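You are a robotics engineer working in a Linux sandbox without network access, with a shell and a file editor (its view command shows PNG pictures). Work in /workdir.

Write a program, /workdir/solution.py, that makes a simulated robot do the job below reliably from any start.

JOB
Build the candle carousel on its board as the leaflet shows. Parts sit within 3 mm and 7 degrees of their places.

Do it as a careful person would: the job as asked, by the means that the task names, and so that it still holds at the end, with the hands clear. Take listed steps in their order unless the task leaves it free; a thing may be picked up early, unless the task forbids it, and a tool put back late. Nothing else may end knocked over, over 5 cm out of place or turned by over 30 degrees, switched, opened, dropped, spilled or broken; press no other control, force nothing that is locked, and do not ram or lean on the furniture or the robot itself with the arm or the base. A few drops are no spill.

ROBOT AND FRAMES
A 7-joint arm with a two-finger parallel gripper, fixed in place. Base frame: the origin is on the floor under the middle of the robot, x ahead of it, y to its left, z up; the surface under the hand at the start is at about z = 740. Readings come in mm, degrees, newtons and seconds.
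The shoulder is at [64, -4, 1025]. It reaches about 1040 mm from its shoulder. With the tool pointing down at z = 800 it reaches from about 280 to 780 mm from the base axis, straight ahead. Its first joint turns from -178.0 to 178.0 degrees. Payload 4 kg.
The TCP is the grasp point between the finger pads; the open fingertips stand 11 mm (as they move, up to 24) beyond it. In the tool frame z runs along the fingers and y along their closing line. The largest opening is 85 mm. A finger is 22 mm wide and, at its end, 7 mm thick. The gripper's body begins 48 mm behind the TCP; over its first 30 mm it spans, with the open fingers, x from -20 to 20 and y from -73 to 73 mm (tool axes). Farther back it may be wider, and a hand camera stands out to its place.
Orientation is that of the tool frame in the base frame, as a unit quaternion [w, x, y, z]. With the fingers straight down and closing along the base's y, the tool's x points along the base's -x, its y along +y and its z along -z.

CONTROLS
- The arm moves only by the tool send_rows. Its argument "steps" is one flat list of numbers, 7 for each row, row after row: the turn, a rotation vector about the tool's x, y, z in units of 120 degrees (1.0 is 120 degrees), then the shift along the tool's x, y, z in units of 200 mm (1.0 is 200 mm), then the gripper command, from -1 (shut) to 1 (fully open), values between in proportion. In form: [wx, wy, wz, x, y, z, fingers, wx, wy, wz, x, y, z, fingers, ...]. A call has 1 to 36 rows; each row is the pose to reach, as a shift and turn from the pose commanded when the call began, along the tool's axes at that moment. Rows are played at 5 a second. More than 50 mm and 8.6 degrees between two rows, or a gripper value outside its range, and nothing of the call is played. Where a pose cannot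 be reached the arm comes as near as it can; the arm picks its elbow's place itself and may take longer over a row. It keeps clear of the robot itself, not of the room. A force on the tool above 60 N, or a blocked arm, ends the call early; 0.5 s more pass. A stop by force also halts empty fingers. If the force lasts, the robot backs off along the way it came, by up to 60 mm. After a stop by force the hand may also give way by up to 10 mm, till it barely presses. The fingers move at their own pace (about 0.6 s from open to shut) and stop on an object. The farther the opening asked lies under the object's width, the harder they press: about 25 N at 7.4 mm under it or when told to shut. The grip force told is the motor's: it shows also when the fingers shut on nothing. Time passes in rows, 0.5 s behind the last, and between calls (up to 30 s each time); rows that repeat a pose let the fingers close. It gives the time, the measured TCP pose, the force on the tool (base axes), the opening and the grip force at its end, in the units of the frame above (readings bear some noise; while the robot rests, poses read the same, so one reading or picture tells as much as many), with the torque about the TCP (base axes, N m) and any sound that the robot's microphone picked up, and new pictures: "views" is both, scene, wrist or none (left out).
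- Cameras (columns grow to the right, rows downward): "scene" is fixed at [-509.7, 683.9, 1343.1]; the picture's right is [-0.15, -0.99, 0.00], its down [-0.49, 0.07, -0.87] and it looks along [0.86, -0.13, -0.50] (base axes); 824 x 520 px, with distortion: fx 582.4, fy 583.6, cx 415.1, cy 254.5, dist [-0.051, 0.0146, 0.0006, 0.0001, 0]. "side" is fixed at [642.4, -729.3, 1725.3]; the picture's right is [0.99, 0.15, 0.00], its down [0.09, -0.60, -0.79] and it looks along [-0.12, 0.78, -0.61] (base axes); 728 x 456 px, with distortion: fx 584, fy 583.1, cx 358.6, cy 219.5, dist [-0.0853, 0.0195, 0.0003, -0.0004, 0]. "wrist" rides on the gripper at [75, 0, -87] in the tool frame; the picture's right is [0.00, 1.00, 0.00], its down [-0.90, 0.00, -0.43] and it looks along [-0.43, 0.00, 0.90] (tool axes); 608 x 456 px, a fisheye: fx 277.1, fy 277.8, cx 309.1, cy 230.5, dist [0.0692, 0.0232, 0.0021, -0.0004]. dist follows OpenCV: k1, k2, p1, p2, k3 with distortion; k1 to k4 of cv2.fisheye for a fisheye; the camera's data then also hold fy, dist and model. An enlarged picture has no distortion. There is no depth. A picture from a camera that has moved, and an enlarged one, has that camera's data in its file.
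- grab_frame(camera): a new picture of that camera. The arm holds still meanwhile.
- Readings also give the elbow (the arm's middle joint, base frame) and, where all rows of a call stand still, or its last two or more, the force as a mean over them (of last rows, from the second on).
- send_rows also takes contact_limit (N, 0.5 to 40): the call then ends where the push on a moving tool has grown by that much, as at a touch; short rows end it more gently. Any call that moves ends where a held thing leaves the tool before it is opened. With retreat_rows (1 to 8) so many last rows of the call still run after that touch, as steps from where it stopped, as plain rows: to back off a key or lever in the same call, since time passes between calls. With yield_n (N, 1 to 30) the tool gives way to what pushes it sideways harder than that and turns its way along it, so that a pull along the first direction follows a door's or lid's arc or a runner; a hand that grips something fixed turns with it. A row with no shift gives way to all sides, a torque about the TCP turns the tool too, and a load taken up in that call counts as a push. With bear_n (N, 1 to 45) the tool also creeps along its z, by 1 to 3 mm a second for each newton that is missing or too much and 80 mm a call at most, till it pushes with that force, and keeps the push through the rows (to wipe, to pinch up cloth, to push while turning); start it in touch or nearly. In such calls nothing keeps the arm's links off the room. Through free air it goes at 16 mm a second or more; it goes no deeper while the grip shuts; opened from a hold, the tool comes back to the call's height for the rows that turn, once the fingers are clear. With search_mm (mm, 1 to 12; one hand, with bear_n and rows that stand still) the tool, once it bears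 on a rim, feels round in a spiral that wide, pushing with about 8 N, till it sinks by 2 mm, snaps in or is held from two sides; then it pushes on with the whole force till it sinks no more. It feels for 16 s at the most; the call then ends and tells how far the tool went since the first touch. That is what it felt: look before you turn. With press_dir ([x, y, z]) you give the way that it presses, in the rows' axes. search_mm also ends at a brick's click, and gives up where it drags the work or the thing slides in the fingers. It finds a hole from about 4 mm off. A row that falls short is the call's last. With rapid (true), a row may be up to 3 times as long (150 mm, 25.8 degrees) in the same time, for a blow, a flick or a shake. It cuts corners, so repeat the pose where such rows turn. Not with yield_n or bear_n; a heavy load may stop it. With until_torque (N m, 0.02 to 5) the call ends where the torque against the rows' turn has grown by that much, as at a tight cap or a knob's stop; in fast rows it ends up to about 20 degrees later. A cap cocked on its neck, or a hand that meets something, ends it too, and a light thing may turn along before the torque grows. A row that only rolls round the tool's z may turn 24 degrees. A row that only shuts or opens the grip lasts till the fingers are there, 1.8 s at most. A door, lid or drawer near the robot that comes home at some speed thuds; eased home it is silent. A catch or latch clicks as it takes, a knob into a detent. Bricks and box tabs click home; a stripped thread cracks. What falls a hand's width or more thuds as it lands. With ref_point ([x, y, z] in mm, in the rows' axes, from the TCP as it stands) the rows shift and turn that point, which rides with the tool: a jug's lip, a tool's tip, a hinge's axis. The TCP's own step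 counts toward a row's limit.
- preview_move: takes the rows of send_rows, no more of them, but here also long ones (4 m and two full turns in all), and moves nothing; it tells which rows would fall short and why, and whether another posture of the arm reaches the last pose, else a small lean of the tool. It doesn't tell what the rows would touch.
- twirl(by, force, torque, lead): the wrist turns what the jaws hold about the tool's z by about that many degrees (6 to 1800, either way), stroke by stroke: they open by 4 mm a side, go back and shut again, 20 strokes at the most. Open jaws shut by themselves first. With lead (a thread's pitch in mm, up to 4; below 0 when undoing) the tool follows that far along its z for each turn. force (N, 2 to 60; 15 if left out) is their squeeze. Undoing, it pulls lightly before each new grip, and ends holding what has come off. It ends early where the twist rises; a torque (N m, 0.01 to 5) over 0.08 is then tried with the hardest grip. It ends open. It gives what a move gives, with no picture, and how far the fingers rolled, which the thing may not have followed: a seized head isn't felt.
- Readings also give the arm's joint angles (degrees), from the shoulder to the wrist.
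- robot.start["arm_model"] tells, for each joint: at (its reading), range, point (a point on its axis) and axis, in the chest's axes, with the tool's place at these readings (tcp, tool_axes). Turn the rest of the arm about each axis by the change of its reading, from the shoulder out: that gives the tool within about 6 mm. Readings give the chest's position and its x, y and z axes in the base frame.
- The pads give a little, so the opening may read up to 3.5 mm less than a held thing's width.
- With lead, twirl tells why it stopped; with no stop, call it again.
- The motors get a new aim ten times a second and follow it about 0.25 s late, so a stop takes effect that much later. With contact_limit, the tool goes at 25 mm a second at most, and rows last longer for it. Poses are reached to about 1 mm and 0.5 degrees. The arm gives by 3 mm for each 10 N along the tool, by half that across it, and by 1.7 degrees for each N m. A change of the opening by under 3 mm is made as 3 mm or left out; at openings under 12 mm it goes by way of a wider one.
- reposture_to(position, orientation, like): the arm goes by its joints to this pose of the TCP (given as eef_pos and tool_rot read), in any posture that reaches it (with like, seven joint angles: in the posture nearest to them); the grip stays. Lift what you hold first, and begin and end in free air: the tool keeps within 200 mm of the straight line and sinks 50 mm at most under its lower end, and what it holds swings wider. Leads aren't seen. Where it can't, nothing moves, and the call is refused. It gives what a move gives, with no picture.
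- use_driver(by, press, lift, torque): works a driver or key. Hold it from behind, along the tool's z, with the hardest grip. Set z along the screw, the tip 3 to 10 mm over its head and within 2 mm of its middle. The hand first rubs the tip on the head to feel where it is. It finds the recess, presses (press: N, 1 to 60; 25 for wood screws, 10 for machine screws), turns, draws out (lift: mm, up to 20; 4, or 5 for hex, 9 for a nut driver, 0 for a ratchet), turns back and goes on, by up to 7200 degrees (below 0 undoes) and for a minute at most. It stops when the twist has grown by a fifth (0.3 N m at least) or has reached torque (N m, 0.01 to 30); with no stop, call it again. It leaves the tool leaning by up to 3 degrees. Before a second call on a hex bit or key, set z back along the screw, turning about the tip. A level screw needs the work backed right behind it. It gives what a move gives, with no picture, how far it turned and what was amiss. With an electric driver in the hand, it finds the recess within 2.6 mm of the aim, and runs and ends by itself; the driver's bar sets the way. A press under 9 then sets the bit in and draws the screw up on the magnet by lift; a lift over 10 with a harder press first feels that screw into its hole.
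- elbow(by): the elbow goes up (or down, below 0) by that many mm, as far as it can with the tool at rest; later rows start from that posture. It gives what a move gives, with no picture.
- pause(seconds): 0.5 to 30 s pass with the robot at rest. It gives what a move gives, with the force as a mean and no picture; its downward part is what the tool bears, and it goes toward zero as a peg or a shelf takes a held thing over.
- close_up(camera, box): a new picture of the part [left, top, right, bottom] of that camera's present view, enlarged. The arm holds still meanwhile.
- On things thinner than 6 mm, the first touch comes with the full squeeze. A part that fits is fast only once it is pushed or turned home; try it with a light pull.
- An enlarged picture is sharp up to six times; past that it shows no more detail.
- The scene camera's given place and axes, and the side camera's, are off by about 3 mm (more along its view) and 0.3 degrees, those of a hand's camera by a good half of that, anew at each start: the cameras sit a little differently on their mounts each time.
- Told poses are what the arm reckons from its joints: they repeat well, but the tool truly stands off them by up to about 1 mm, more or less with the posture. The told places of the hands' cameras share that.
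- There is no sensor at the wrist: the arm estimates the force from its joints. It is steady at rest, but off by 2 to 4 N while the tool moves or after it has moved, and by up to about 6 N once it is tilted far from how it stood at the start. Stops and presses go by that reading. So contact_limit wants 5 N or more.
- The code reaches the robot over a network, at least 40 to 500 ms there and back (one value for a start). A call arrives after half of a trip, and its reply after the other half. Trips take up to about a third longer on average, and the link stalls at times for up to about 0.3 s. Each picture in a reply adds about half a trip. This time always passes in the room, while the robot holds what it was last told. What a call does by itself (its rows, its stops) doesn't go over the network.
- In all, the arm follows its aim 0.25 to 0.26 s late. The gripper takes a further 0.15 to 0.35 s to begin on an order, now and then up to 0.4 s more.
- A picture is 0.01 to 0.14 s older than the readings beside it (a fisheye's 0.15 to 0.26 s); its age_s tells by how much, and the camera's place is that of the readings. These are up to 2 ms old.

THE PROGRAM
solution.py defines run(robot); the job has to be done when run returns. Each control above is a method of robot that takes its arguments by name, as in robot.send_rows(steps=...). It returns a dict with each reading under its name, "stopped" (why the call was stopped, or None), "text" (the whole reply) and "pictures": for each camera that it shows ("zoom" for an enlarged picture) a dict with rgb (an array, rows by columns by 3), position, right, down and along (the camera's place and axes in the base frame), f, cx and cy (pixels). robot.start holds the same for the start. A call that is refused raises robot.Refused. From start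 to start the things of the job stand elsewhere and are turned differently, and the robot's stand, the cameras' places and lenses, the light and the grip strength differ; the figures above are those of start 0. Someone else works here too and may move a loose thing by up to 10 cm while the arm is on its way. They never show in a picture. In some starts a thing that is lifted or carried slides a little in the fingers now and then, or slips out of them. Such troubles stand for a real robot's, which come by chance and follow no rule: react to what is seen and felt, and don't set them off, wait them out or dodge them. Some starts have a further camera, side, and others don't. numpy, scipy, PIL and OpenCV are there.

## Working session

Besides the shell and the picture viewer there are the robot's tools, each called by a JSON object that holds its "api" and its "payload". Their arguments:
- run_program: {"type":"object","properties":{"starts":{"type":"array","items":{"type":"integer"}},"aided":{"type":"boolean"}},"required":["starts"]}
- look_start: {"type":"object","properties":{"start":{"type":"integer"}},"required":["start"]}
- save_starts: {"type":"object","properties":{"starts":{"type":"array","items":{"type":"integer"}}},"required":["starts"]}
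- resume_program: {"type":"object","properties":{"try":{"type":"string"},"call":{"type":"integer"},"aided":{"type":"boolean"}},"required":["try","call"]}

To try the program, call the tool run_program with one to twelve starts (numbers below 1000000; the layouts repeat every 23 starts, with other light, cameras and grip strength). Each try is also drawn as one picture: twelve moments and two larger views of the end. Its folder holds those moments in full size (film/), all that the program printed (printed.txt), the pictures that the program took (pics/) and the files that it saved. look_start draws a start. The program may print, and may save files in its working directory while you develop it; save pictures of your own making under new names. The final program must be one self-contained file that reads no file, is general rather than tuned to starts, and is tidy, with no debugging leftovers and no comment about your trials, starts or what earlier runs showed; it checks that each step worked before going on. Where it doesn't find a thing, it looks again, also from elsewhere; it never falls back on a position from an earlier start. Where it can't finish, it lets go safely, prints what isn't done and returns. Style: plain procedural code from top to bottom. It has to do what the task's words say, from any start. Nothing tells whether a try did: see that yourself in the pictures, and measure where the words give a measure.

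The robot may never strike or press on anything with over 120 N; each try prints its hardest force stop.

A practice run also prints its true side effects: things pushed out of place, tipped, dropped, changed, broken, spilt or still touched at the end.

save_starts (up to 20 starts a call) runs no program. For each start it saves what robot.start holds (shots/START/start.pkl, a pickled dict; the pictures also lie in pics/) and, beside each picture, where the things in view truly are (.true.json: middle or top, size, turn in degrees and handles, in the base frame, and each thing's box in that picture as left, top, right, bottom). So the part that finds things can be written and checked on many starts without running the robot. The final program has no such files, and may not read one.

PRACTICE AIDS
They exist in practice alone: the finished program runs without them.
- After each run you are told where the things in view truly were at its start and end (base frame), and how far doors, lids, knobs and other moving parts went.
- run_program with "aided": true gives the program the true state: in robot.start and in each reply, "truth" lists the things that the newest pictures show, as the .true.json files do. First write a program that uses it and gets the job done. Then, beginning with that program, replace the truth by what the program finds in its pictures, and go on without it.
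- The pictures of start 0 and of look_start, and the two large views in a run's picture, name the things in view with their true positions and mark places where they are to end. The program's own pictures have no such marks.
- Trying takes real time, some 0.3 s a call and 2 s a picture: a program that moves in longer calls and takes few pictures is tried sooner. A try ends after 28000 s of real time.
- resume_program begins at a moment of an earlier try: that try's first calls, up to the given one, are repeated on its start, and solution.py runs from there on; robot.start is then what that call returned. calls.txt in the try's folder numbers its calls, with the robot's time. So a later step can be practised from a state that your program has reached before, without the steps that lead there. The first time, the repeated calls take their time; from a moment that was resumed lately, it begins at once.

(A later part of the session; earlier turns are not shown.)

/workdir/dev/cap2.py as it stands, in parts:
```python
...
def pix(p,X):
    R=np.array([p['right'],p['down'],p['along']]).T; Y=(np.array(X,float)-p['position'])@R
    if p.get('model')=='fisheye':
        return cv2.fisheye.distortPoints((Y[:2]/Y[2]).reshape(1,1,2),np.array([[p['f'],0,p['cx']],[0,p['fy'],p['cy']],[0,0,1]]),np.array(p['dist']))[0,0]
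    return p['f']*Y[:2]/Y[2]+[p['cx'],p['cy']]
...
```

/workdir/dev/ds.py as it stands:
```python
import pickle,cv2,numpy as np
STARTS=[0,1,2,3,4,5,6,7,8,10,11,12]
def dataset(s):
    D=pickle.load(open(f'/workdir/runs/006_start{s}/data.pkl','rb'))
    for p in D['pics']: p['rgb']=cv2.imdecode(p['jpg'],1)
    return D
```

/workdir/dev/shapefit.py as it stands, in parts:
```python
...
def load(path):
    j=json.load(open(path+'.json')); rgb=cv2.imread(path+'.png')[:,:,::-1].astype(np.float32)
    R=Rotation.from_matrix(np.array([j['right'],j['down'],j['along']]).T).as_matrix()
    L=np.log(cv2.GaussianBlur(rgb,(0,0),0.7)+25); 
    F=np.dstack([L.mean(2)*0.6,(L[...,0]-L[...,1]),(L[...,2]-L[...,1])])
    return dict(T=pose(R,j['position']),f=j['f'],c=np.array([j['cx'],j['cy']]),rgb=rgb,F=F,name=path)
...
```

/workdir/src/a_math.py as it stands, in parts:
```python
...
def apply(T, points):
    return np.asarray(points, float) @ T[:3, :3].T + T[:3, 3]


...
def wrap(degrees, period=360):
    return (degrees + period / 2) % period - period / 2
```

View /workdir/v/a.png

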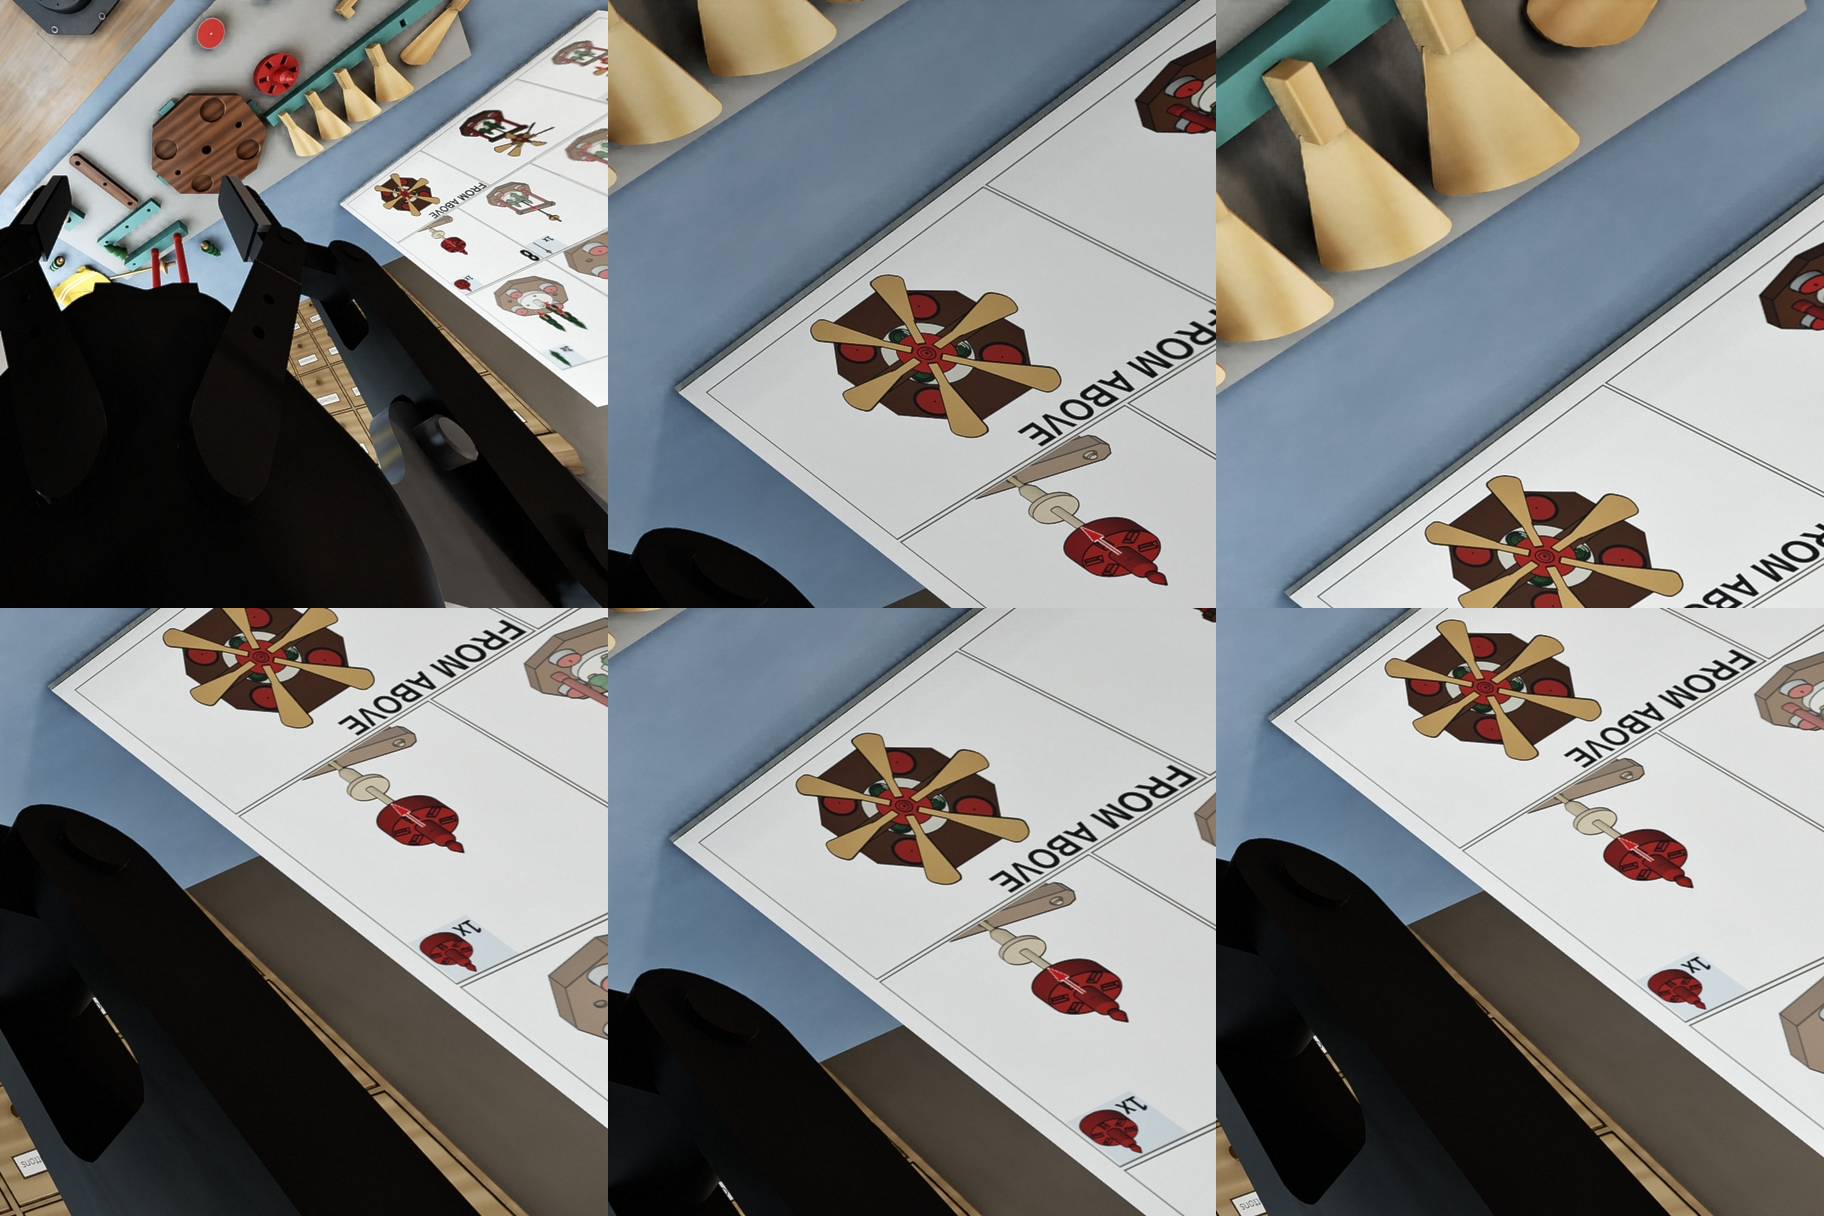

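View /workdir/v/b.png

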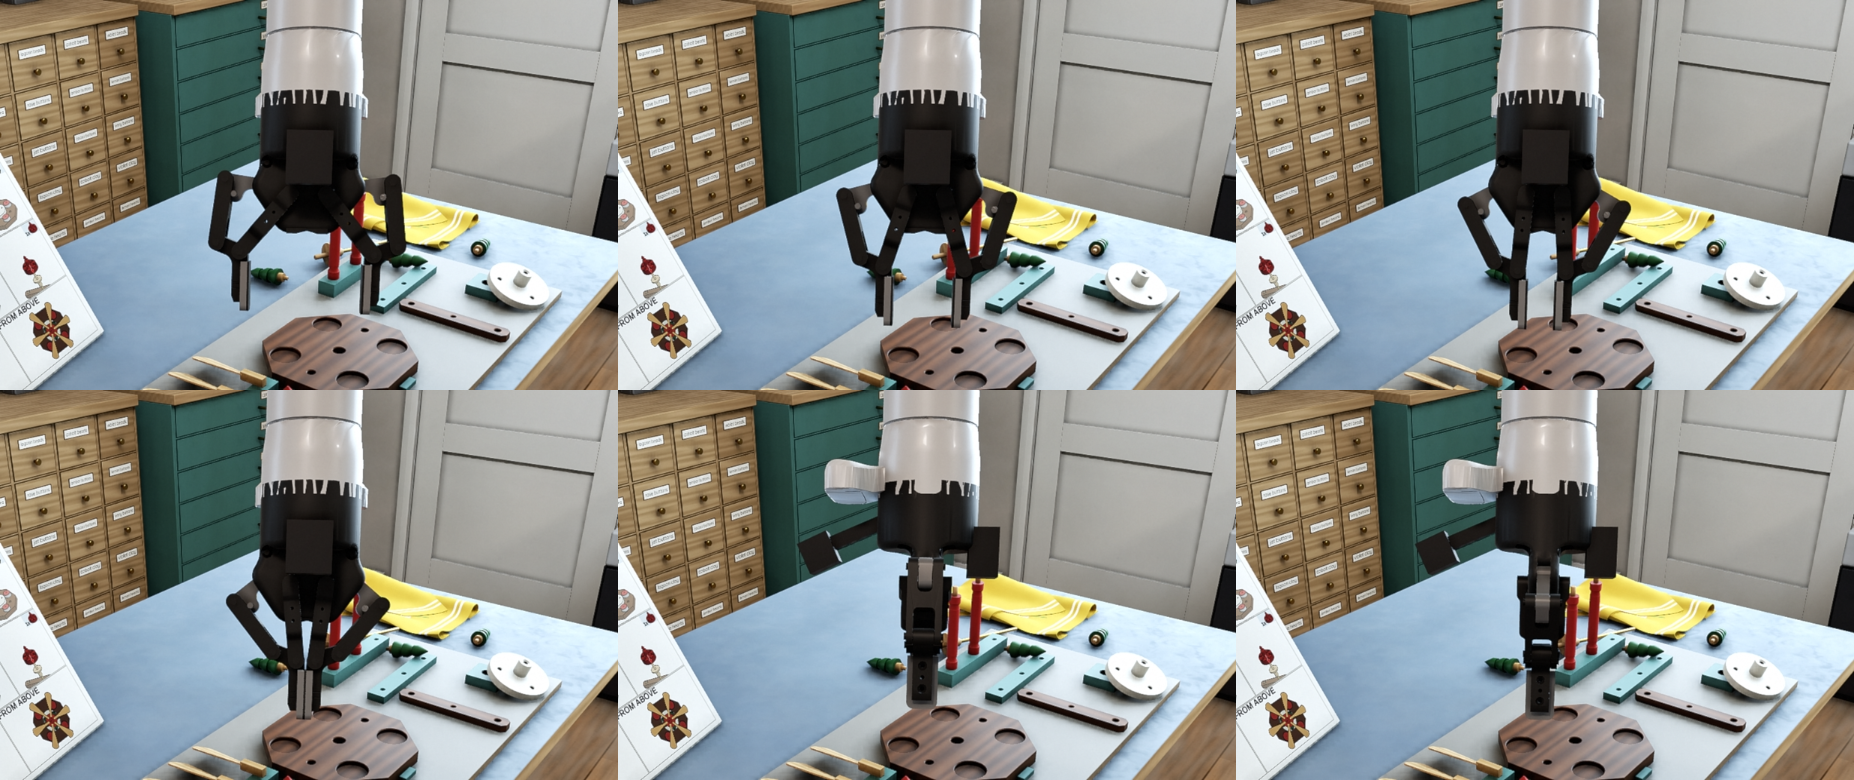

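View /workdir/v/c.png

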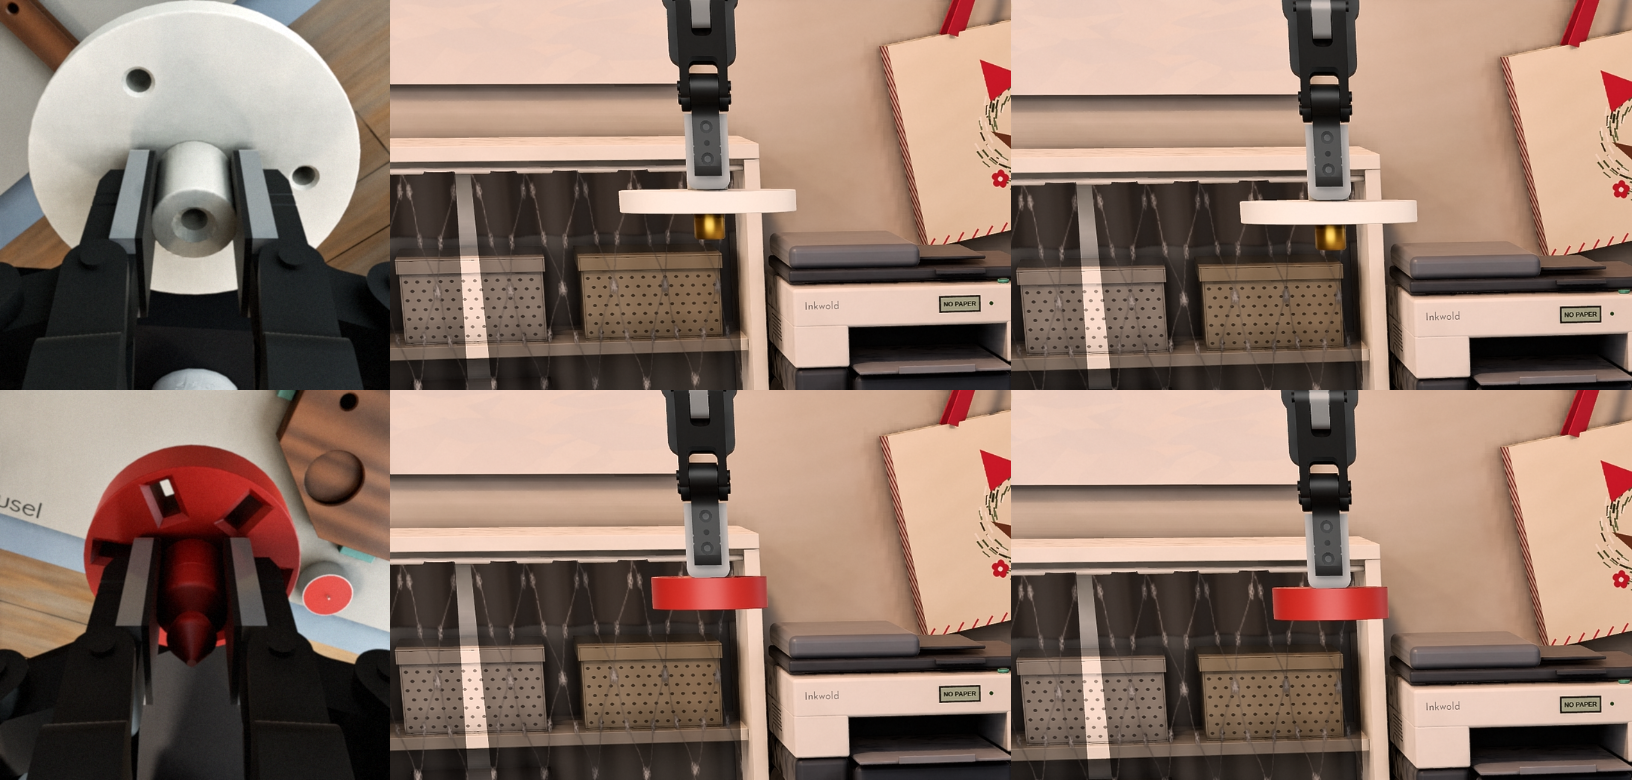

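```bash
cd /workdir
cat > /tmp/q.py <<'E'
import pickle
exec(open('src/a_math.py').read())
D=pickle.load(open('runs/007_start0/data.pkl','rb'))
ims=[]
for d in [d for d in D if d['tag'][:3]=='sil']:
    s=2; a,z=np.meshgrid(np.arange(-110,110,1/s),np.arange(-200,35,1/s)); o=np.zeros(a.size)
    X=np.c_[o,a.ravel(),z.ravel()] if d['tag'][3]=='0' else np.c_[a.ravel(),o,z.ravel()]
    Y=(apply(d['tool'],X)-d['position'])@np.array([d['right'],d['down'],d['along']]).T
    u=(d['f']*Y[:,:2]/Y[:,2:]+[d['cx'],d['cy']]).reshape(*a.shape,2).astype(np.float32)
    im=cv2.remap((255*(d['rgb'][:,:,::-1]/255.)**.6).astype(np.uint8),u[...,0],u[...,1],cv2.INTER_CUBIC)
    ov=im.copy()
    for v in range(-100,101,20): cv2.line(ov,((v+110)*s,0),((v+110)*s,999),(0,255,255),1); cv2.putText(im,str(v),((v+110)*s-8,12),0,.35,(0,0,255))
    for v in range(-200,35,20): cv2.line(ov,(0,(v+200)*s),(999,(v+200)*s),(0,255,255),1); cv2.putText(im,str(v),(0,(v+200)*s),0,.35,(0,0,255))
    ims.append(cv2.addWeighted(im,.7,ov,.3,0)); print(d['tag'],d['opening'])
cv2.imwrite('v/a.png',np.vstack([np.hstack(ims[:3]),np.hstack(ims[3:6])]))
E
python /tmp/q.py
```

```text
sil0_85 85.2
sil0_45 45.2
sil0_20 20.0
sil0_0 0.0
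sil90_85 85.2
sil90_0 0.0
```

View /workdir/v/a.png

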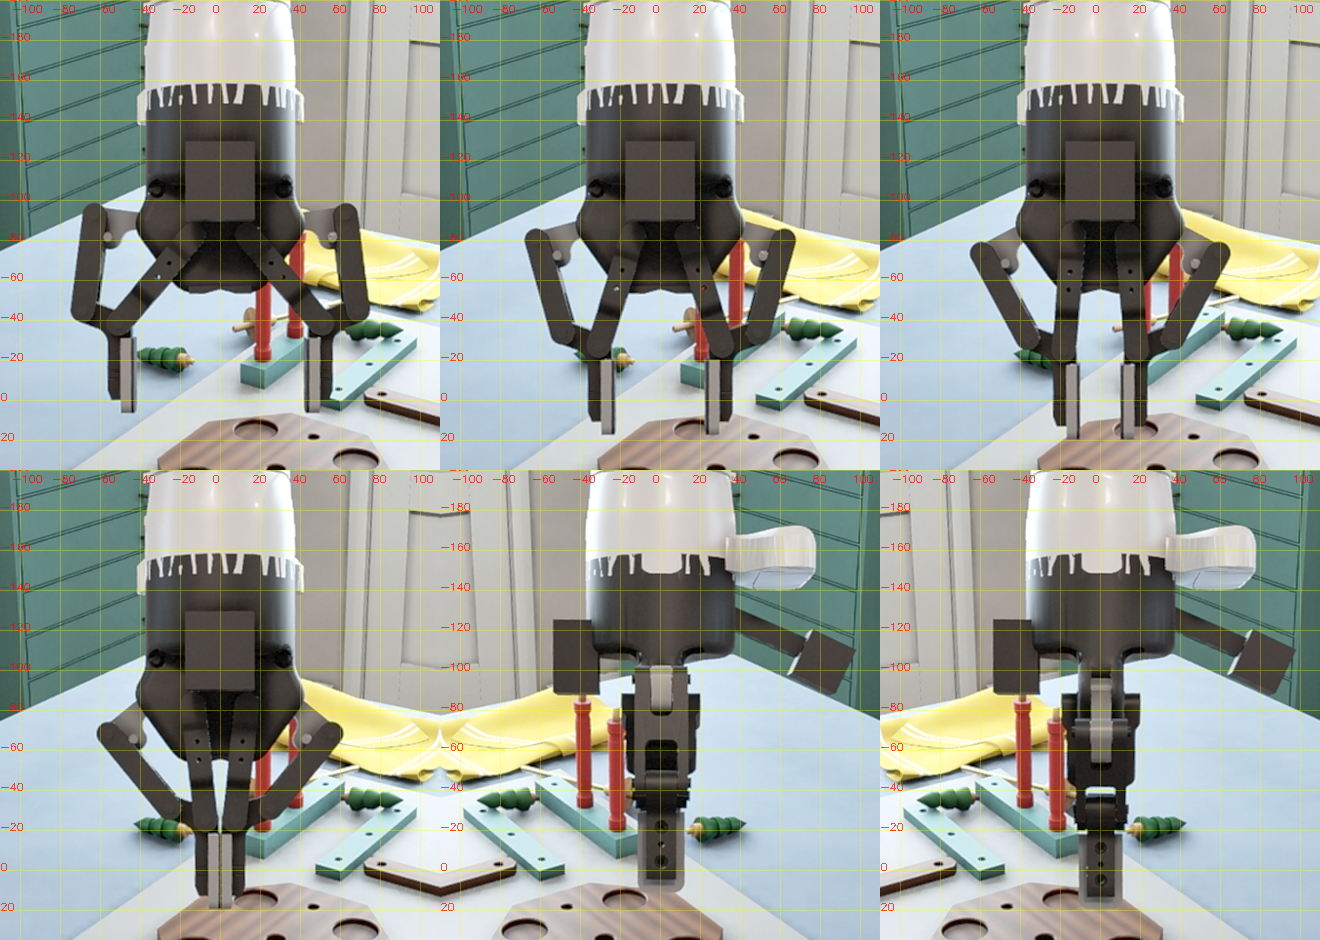

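```bash
cd /workdir
cat > /tmp/q.py <<'E'
import sys; sys.path.insert(0,'/workdir/dev')
from ds import *
exec(open('src/a_math.py').read())
def proj(p,X):
    Y=(X-p['position'])@np.array([p['right'],p['down'],p['along']]).T
    r=np.hypot(Y[:,0],Y[:,1]); t=np.arctan2(r,Y[:,2]); k=p['dist']; d=t*(1+k[0]*t**2+k[1]*t**4+k[2]*t**6+k[3]*t**8)
    return Y[:,:2]*(d/r)[:,None]*[p['f'],p['fy']]+[p['cx'],p['cy']]
rng=np.random.default_rng(0)
import collections
PT=collections.defaultdict(list)
for s in STARTS:
    D=dataset(s); B=D['B']; X={}
    def disc(c,r,z,r0=0): a=rng.uniform(0,6.28,200); q=rng.uniform(r0,r,200); return np.c_[c[0]+q*np.cos(a),c[1]+q*np.sin(a),np.full(200,z)]
    X['board']=apply(B,np.c_[rng.uniform(-370,370,2000),rng.uniform(-160,160,2000),np.full(2000,752)])
    X['table']=apply(B,np.c_[rng.uniform(-100,370,500),rng.uniform(175,250,500),np.full(500,740)])
    X['base']=disc(B[:3,3],85,770); X['rack']=apply(B,np.c_[rng.uniform(155,315,200),rng.uniform(24,40,200),np.full(200,764)])
    X['vane']=np.vstack([apply(B,np.c_[rng.uniform(-6,6,100)-125.7-46*k,rng.uniform(75,125,100),np.full(100,772)]) for k in range(6)])
    for t in D['truth'].values():
        n=t['name'].split()[-1]; c=t['centre']
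        if n=='tealight' and t['tilt']<3: Y=disc(c,14,c[2]+9,4)
        elif n=='hub': Y=disc(c,26,c[2]-10)
        elif n=='tree': Y=disc(c,6,c[2])
        elif n=='post': Y=np.array(c)+np.c_[np.zeros((100,2)),rng.uniform(-40,40,100)]
        elif n=='turntable': Y=disc(c,38,c[2]+1)
        elif n=='beam': Y=disc(c,10,c[2]+5,6)
        else: continue
        X[n]=np.vstack([X[n],Y]) if n in X else Y
    C=collections.defaultdict(list); ex=[]
    for p in D['pics']:
        if p['tag']!='survey': continue
        for n,Y in X.items():
            u=proj(p,Y); ok=(u[:,0]>40)&(u[:,0]<570)&(u[:,1]>5)&(u[:,1]<265); u=u[ok].astype(int)
            c=p['rgb'][u[:,1],u[:,0]].astype(float)
            if n=='board': b=np.median(c,0); ex.append(int(b[1]))
            C[n].append(np.c_[c,np.full(len(c),b[1])])
    bd=np.vstack(C['board']); g=np.median(bd[:,:3]/(bd[:,1:2]+1e-6),0)
    line=f'{s} g{g.round(2)} ex{min(ex)}-{max(ex)} '
    for n in C:
        c=np.vstack(C[n]); h=cv2.cvtColor((c[None,:,:3]/g).astype(np.float32),cv2.COLOR_RGB2HSV)[0]; h[:,0]=wrap(h[:,0]-120)+120; h[:,2]/=c[:,3]
        PT[n].append(h); m=np.median(h,0); line+=f'{n[:4]}({m[0]:.0f},{m[1]:.2f},{m[2]:.2f}) '
    print(line)
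for n in PT: print(n,np.percentile(np.vstack(PT[n]),[5,25,50,75,95],axis=0).T.round(2).tolist())
E
python /tmp/q.py
```

```text
0 g[1.01 1.   0.98] ex140-182 boar(138,0.07,1.04) tabl(210,0.25,1.15) base(20,0.47,0.72) rack(186,0.31,1.10) vane(40,0.23,1.36) teal(3,0.71,1.19) post(0,0.70,1.01) turn(223,0.04,1.38) tree(138,0.51,0.68) beam(19,0.30,0.85) hub(1,0.78,0.91) 
1 g[1.04 1.   0.94] ex157-215 boar(142,0.08,1.04) tabl(211,0.24,1.11) base(20,0.46,0.75) rack(186,0.30,1.09) vane(44,0.23,1.23) teal(3,0.69,1.15) post(1,0.68,1.05) turn(218,0.10,1.33) tree(138,0.57,0.61) beam(19,0.26,0.88) hub(1,0.78,0.88) 
2 g[1.01 1.   0.95] ex148-177 boar(140,0.08,1.03) tabl(212,0.26,1.19) base(19,0.47,0.72) rack(188,0.31,1.31) vane(40,0.24,1.36) teal(2,0.71,1.24) post(1,0.73,0.80) turn(226,0.05,1.50) tree(142,0.57,0.78) beam(20,0.45,0.88) hub(1,0.78,0.83) 
3 g[1.01 1.   0.95] ex152-189 boar(159,0.07,1.05) tabl(211,0.25,1.16) base(19,0.43,0.82) rack(186,0.31,1.15) vane(39,0.23,1.42) teal(3,0.72,1.29) post(2,0.73,0.88) turn(233,0.03,1.35) tree(134,0.51,0.55) beam(19,0.40,0.84) hub(1,0.78,0.94) 
4 g[1.04 1.   0.94] ex142-180 boar(138,0.08,1.05) tabl(212,0.26,1.14) base(19,0.48,0.72) rack(188,0.32,1.21) vane(40,0.25,1.33) teal(3,0.70,1.26) post(1,0.72,1.02) turn(235,0.04,1.49) tree(130,0.59,0.37) beam(19,0.41,0.88) hub(1,0.79,0.89) 
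5 g[1.01 1.   0.97] ex138-191 boar(135,0.10,1.06) tabl(211,0.27,1.15) base(18,0.42,0.78) rack(187,0.33,1.22) vane(40,0.28,1.36) teal(3,0.69,1.30) post(0,0.71,0.93) turn(221,0.04,1.46) tree(134,0.58,0.47) beam(17,0.38,0.80) hub(1,0.79,0.91) 
6 g[0.99 1.   1.  ] ex140-202 boar(141,0.09,1.06) tabl(211,0.28,1.20) base(18,0.46,0.75) rack(187,0.35,1.21) vane(39,0.25,1.50) teal(2,0.70,1.37) post(-0,0.70,1.07) turn(0,0.01,1.47) tree(146,0.53,0.76) beam(18,0.33,0.89) hub(1,0.77,0.96) 
7 g[0.98 1.   0.98] ex156-197 boar(135,0.07,1.05) tabl(210,0.26,1.15) base(19,0.45,0.80) rack(186,0.31,1.12) vane(39,0.27,1.37) teal(3,0.72,1.26) post(0,0.70,1.01) turn(283,0.02,1.38) tree(137,0.60,0.40) beam(18,0.27,0.96) hub(1,0.78,0.91) 
8 g[1.03 1.   0.96] ex147-191 boar(136,0.07,1.04) tabl(211,0.26,1.13) base(19,0.48,0.73) rack(188,0.31,1.21) vane(40,0.24,1.37) teal(3,0.71,1.24) post(1,0.70,0.99) turn(217,0.06,1.41) tree(132,0.58,0.39) beam(19,0.36,0.89) hub(1,0.79,0.88) 
10 g[1.02 1.   0.93] ex136-189 boar(142,0.10,1.06) tabl(212,0.29,1.11) base(20,0.49,0.75) rack(188,0.35,1.20) vane(41,0.28,1.33) teal(3,0.70,1.29) post(1,0.71,1.01) turn(226,0.10,1.45) tree(137,0.60,0.51) beam(17,0.28,0.89) hub(1,0.81,0.91) 
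11 g[1.02 1.   0.95] ex145-187 boar(144,0.09,1.05) tabl(211,0.26,1.16) base(19,0.46,0.76) rack(188,0.31,1.19) vane(41,0.22,1.34) teal(3,0.67,1.25) post(1,0.71,1.01) turn(223,0.05,1.46) tree(140,0.59,0.52) beam(18,0.30,0.85) hub(1,0.77,0.94) 
12 g[0.96 1.   0.99] ex150-192 boar(124,0.06,1.05) tabl(210,0.25,1.01) base(19,0.44,0.76) rack(185,0.29,1.11) vane(39,0.24,1.38) teal(3,0.73,1.22) post(1,0.70,1.00) turn(71,0.02,1.35) tree(136,0.59,0.57) beam(19,0.30,0.91) hub(1,0.79,0.90) 
board [[0.53, 21.16, 139.86, 210.97, 224.16], [0.01, 0.04, 0.08, 0.33, 0.6], [0.44, 0.79, 1.05, 1.21, 1.4]]
table [[152.67, 210.02, 211.04, 211.98, 213.33], [0.22, 0.24, 0.26, 0.28, 0.34], [0.78, 1.05, 1.15, 1.22, 1.36]]
base [[0.0, 15.27, 19.11, 20.91, 22.29], [0.11, 0.33, 0.46, 0.54, 0.77], [0.09, 0.63, 0.76, 0.87, 1.09]]
rack [[181.41, 185.35, 187.05, 189.77, 193.42], [0.22, 0.28, 0.32, 0.36, 0.45], [0.55, 1.08, 1.18, 1.32, 1.44]]
vane [[32.9, 38.43, 39.83, 40.92, 45.12], [0.09, 0.2, 0.25, 0.3, 0.36], [0.94, 1.27, 1.38, 1.49, 1.6]]
tealight [[-0.24, 2.23, 2.93, 3.47, 4.13], [0.57, 0.68, 0.71, 0.73, 0.75], [1.13, 1.19, 1.26, 1.32, 1.42]]
post [[-1.3, 0.0, 0.8, 1.71, 29.93], [0.41, 0.68, 0.7, 0.74, 0.86], [0.55, 0.66, 0.97, 1.13, 1.22]]
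turntable [[0.0, 187.98, 220.7, 230.16, 276.87], [0.01, 0.03, 0.04, 0.06, 0.1], [0.87, 1.3, 1.4, 1.5, 1.62]]
tree [[123.68, 130.1, 137.03, 141.81, 154.03], [0.37, 0.52, 0.58, 0.61, 0.67], [0.26, 0.34, 0.56, 0.82, 1.01]]
beam [[-4.11, 12.19, 18.47, 20.84, 22.78], [0.08, 0.17, 0.35, 0.46, 0.52], [0.63, 0.76, 0.88, 0.98, 1.1]]
hub [[-1.78, 0.04, 1.16, 2.07, 3.2], [0.59, 0.72, 0.78, 0.85, 1.0], [0.34, 0.73, 0.9, 1.05, 1.23]]
```

```bash
cd /workdir && cat > /tmp/q.py <<'E'
import sys; sys.path.insert(0,'/workdir/dev')
from ds import *
exec(open('src/a_math.py').read())
def band(x,lo,hi,soft): return np.clip(np.minimum(x-lo,hi-x)/soft+1,0,1)
P=[((-6,7,4),(.5,1,.2),(255,0,0)),((11,26,6),(.2,.7,.12),(120,60,0)),((31,52,5),(.18,.95,.08),(255,220,0)),((100,165,10),(.3,1,.1),(0,160,0)),((174,197,5),(.2,1,.08),(0,255,255)),((203,222,5),(.14,.6,.06),(0,0,255))]
out=[]
for s,k in ((3,5),(6,7),(12,8),(1,1),(2,6),(10,3)):
    D=dataset(s); p=[p for p in D['pics'] if p['tag']=='survey'][k]
    rgb=cv2.GaussianBlur(p['rgb'],(0,0),.7).astype(np.float32)
    h=cv2.cvtColor(rgb,cv2.COLOR_RGB2HSV); m=(h[...,1]<.13)&(h[...,2]>90)&(h[...,2]<235); ref=np.median(rgb[m],0); print(ref)
    h=cv2.cvtColor(rgb/ref.astype(np.float32),cv2.COLOR_RGB2HSV); H=wrap(h[...,0]-120)+120
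    im=np.zeros_like(rgb)+60
    for a,b,c in P:
        l=(band(H,*a)*band(h[...,1],*b)*band(h[...,2],.15,9,.07))[...,None]; im=im*(1-l)+l*c
    l=(band(h[...,1],0,.1,.08)*band(h[...,2],1.22,9,.15))[...,None]; im=im*(1-l)+l*255
    out.append(np.hstack([p['rgb'],im.astype(np.uint8)])[:330,:,::-1])
cv2.imwrite('v/a.png',cv2.resize(np.hstack([np.vstack(out[:3]),np.vstack(out[3:])]),None,fx=.8,fy=.8,interpolation=cv2.INTER_AREA))
E
python /tmp/q.py
```

```text
[189. 192. 187.]
[190. 194. 199.]
[194. 200. 195.]
[206. 201. 197.]
[170. 172. 170.]
[163. 162. 162.]
```

View /workdir/v/a.png

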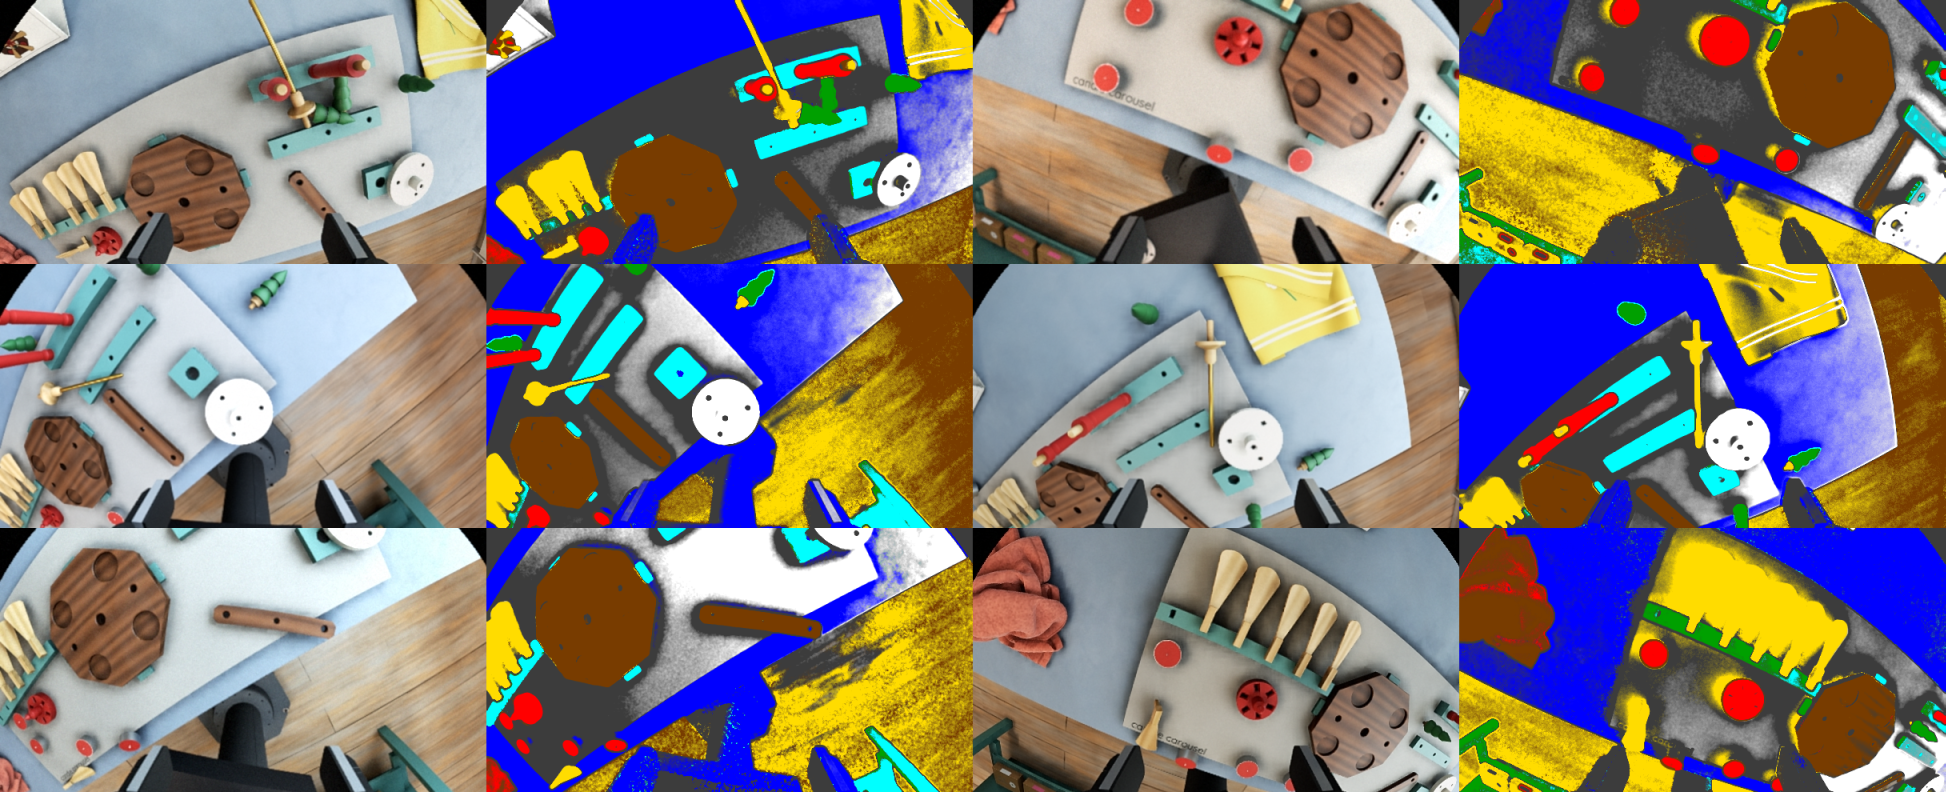

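```bash
cd /workdir && for f in f1 f2 f3; do awk '/^def /{p=1} /^par|^v=|^v,/{if(p){print; p=0}} p' dev/$f.py | cut -c1-330; done
```

```text
def base(p):
    a=p['a']/np.cos(np.pi/8); o=[(a*np.cos(t),a*np.sin(t)) for t in np.radians(22.5+45*np.arange(8))]
    mk=[(HOLE,circle(p['r0'],-p['c'],count=24),UP)]+[(HOLE,circle(p['r1'],-p['c'],x=s*p['px'],count=24),UP) for s in(1,-1)]
    mk+=[(METAL,circle(p['rt'],0,x=s*p['tx'],y=t*p['tx'],count=48),UP) for s in(1,-1) for t in(1,-1)]
    return [(BROWN,prism(o,-p['h'],0))],mk
v3=load('/workdir/runs/003_start0/pics/006_zoom'); v4=load('/workdir/runs/003_start0/pics/003_zoom')
ims=[]
I=[[shift(419,433.5,769)@turn('z',-45),[v,v2,v3,v4],[3,3,3,.1,.1,3]]]
par,im=fit(base,dict(a=94,h=18,r0=8,r1=4.4,c=1,px=66,rt=20.5,tx=50),['a','h','r0','r1','px','rt','tx'],I,csig=1.5,Ls=(14,14,10,7,5,4,3,3,3)); ims+=im
def tree(p):
    pc=[(WOOD,lathe((p['rp']-.8,0),(p['rp'],.8),(p['rp'],p['z0']))),(WOOD,lathe((p['rk'],p['z0']),(p['rk'],p['z1']))),
        (GREEN,lathe((p['a1'],p['z1']),(p['b1'],p['y1']),(p['c1'],p['z2']))),(GREEN,lathe((p['a2'],p['z2']),(p['b2'],p['y2']),(p['c2'],p['z3']))),
        (GREEN,lathe((p['a3'],p['z3']),(p['b3'],p['y3']),(p['c3'],p['H'])))]
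    return pc,[]
v=load(P0%4); w=load('/workdir/runs/004_start0/pics/004_zoom')
def spindle(p):
    return [(BRASS,lathe((p['t'],0),(p['rr'],p['zt']),(p['rr'],p['z1']))),(WOOD,lathe((p['ra'],p['z1']),(p['rb'],p['z2']),(p['rb'],p['z3']))),
        (WOOD,lathe((p['rb'],p['z3']),(p['rd'],p['z4']),(p['rd'],p['z5']))),(WOOD,lathe((p['rp'],p['z5']),(p['rp'],p['H']-1.5),(p['rq'],p['H'])))],[]
v=load(P0%9); v1=load(P0%10); v2=load(P0%11)
def table(p):
    mk=[(HOLE,circle(p['rh'],p['z2']-p['c'],x=p['R']*np.cos(a),y=p['R']*np.sin(a)),UP) for a in np.radians([0,120,240])]+[(HOLE,circle(p['rc'],47-p['cc']),UP)]
    return [(WHITE,lathe((7,0),(7,p['z1']))),(WHITE,lathe((p['r'],p['z1']),(p['r'],p['z2']))),(WHITE,lathe((p['rb'],p['z2']),(p['rb'],47)))],mk
v=load(P0%16); v1=load(P0%21); v2=load(P0%26)
def tri(vs,us):
    A=0;b=0
    for v,u in zip(vs,us):
        Tc=v['T']@C; d=unit(Tc[:3,:3]@np.r_[(np.array(u,float)-v['c'])/v['f'],1]); M=np.eye(3)-np.outer(d,d); A=A+M; b=b+M@Tc[:3,3]
    return np.linalg.solve(A,b)
top=tri([v,v1],[(311,343),(277,361)]); print('top',top)
z=unit(top-np.array([556,130,776.])); best=None
h=[tri([v,v1],[a,b]) for a,b in (((180,221),(455,310)),((443,245),(253,399)),((290,435),(216,185)))]
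print(np.round(h,1))
import itertools
for perm in itertools.permutations([(455,310),(253,399),(216,185)]):
    h=np.array([tri([v,v1],[a,b]) for a,b in zip(((180,221),(443,245),(290,435)),perm)])
    e=sum(np.linalg.norm(proj(v1,x[None],C)[0]-b) for x,b in zip(h,perm))
    if best is None or e<best[0]: best=e,h
h=best[1]; m=h.mean(0); z=unit(np.cross(h[1]-h[0],h[2]-h[0])); z*=np.sign(z[2]); x=unit(h[0]-m); print(best[0],np.linalg.norm(h-m,axis=1),(top-m)@z)
T=pose(np.c_[x,np.cross(z,x),z],m-z*24)
par=dict(rh=3.3,c=1,z2=25,z1=15,r=45.5,rb=10,R=31,rc=3.2,cc=2)
def beam(p):
    L,W,c=p['L'],p['W'],p['ch']; o=[(sx*x,sy*y) for sx in(1,-1) for sy in(1,-1) for x,y in((L,W-c),(L-c,W))]
    return [(BROWN,prism(o,0,11))],[(HOLE,circle(p['r1'],9.5,x=s*p['px']),UP) for s in(1,-1)]+[(HOLE,circle(p['r0'],10),UP)]
par=dict(L=82,W=12,ch=6,r1=4.4,r0=3.3,px=66)
def hub(p):
    mk=[(HOLE,apply(turn('z',a),[(p['x0'],-p['w'],p['h']-p['c']),(p['x1'],-p['w'],p['h']-p['c']),(p['x1'],p['w'],p['h']-p['c']),(p['x0'],p['w'],p['h']-p['c'])]),UP) for a in range(0,360,60)]
    return [(RED,lathe((p['r'],0),(p['r'],p['h']))),(RED,lathe((p['rb'],p['h']),(p['rb'],p['z1']),(p['rn'],p['z2']))),(RED,lathe((p['rn'],p['z2']),(p['rf'],p['z3']),(.8,52)))],mk
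par=dict(r=29.5,h=14,x0=15.8,x1=25.5,w=2.7,c=1.5,rb=9,z1=34,rn=3.5,z2=39,rf=5.7,z3=44)
def tea(p):
    return [(METAL,lathe((p['r'],0),(p['r'],p['h']))),(WHITE,lathe((.6,p['h']),(.6,p['H'])))],[(RED,circle(p['rw'],p['hw']),UP)]
par=dict(r=19,h=15,H=18,rw=18.4,hw=15)
def post(p):
    return [(WOOD,lathe((5,0),(5,11))),(RED,lathe((p['r'],p['z0']),(p['r'],p['z1']),(p['rn'],p['z2']))),(RED,lathe((p['rn'],p['z2']),(p['rs'],p['z3']),(p['rs'],p['z4']),(p['rn'],p['z5']))),
      (RED,lathe((p['rn'],p['z5']),(p['r'],p['z6']),(p['r'],p['z7']))),(WOOD,lathe((p['rp'],p['z7']),(p['rp'],140.8),(p['rp']-.8,142)))],[]
par=dict(r=9,z0=11,z1=21,z2=26,rn=7,rs=8,z3=31,z4=111,z5=116,z6=120,z7=129,rp=4)
def vane(p):
    o=[(p['b0'],p['w0']),(p['b1'],p['w1']),(p['b2'],p['w2']),(p['b3'],p['w3']),(p['b4'],p['w4']),(p['b5'],0)]
    o=o+[(x,-y) for x,y in o[-2::-1]]
    blade=apply(shift(0,0,p['zb'])@turn('x',p['pitch']),prism(o,-p['t'],p['t']))
    peg=np.vstack([block(-p['px'],p['px'],-p['py'],p['py'],-p['pl']+1,0),block(-p['px']+.7,p['px']-.7,-p['py']+.7,p['py']-.7,-p['pl'],-p['pl']+.1)])
    return [(WOOD,block(p['x0'],p['x1'],-p['w'],p['w'],0,p['h'])),(WOOD,peg),(WOOD,blade)],[]
par=dict(x0=-5.5,x1=25,w=4.3,h=10,px=4.5,py=2.4,pl=11,b0=22,w0=5,b1=89,w1=18.5,b2=93,w2=18,b3=97,w3=15,b4=100.3,w4=7.5,b5=101.5,zb=5,pitch=30,t=1.25)
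```

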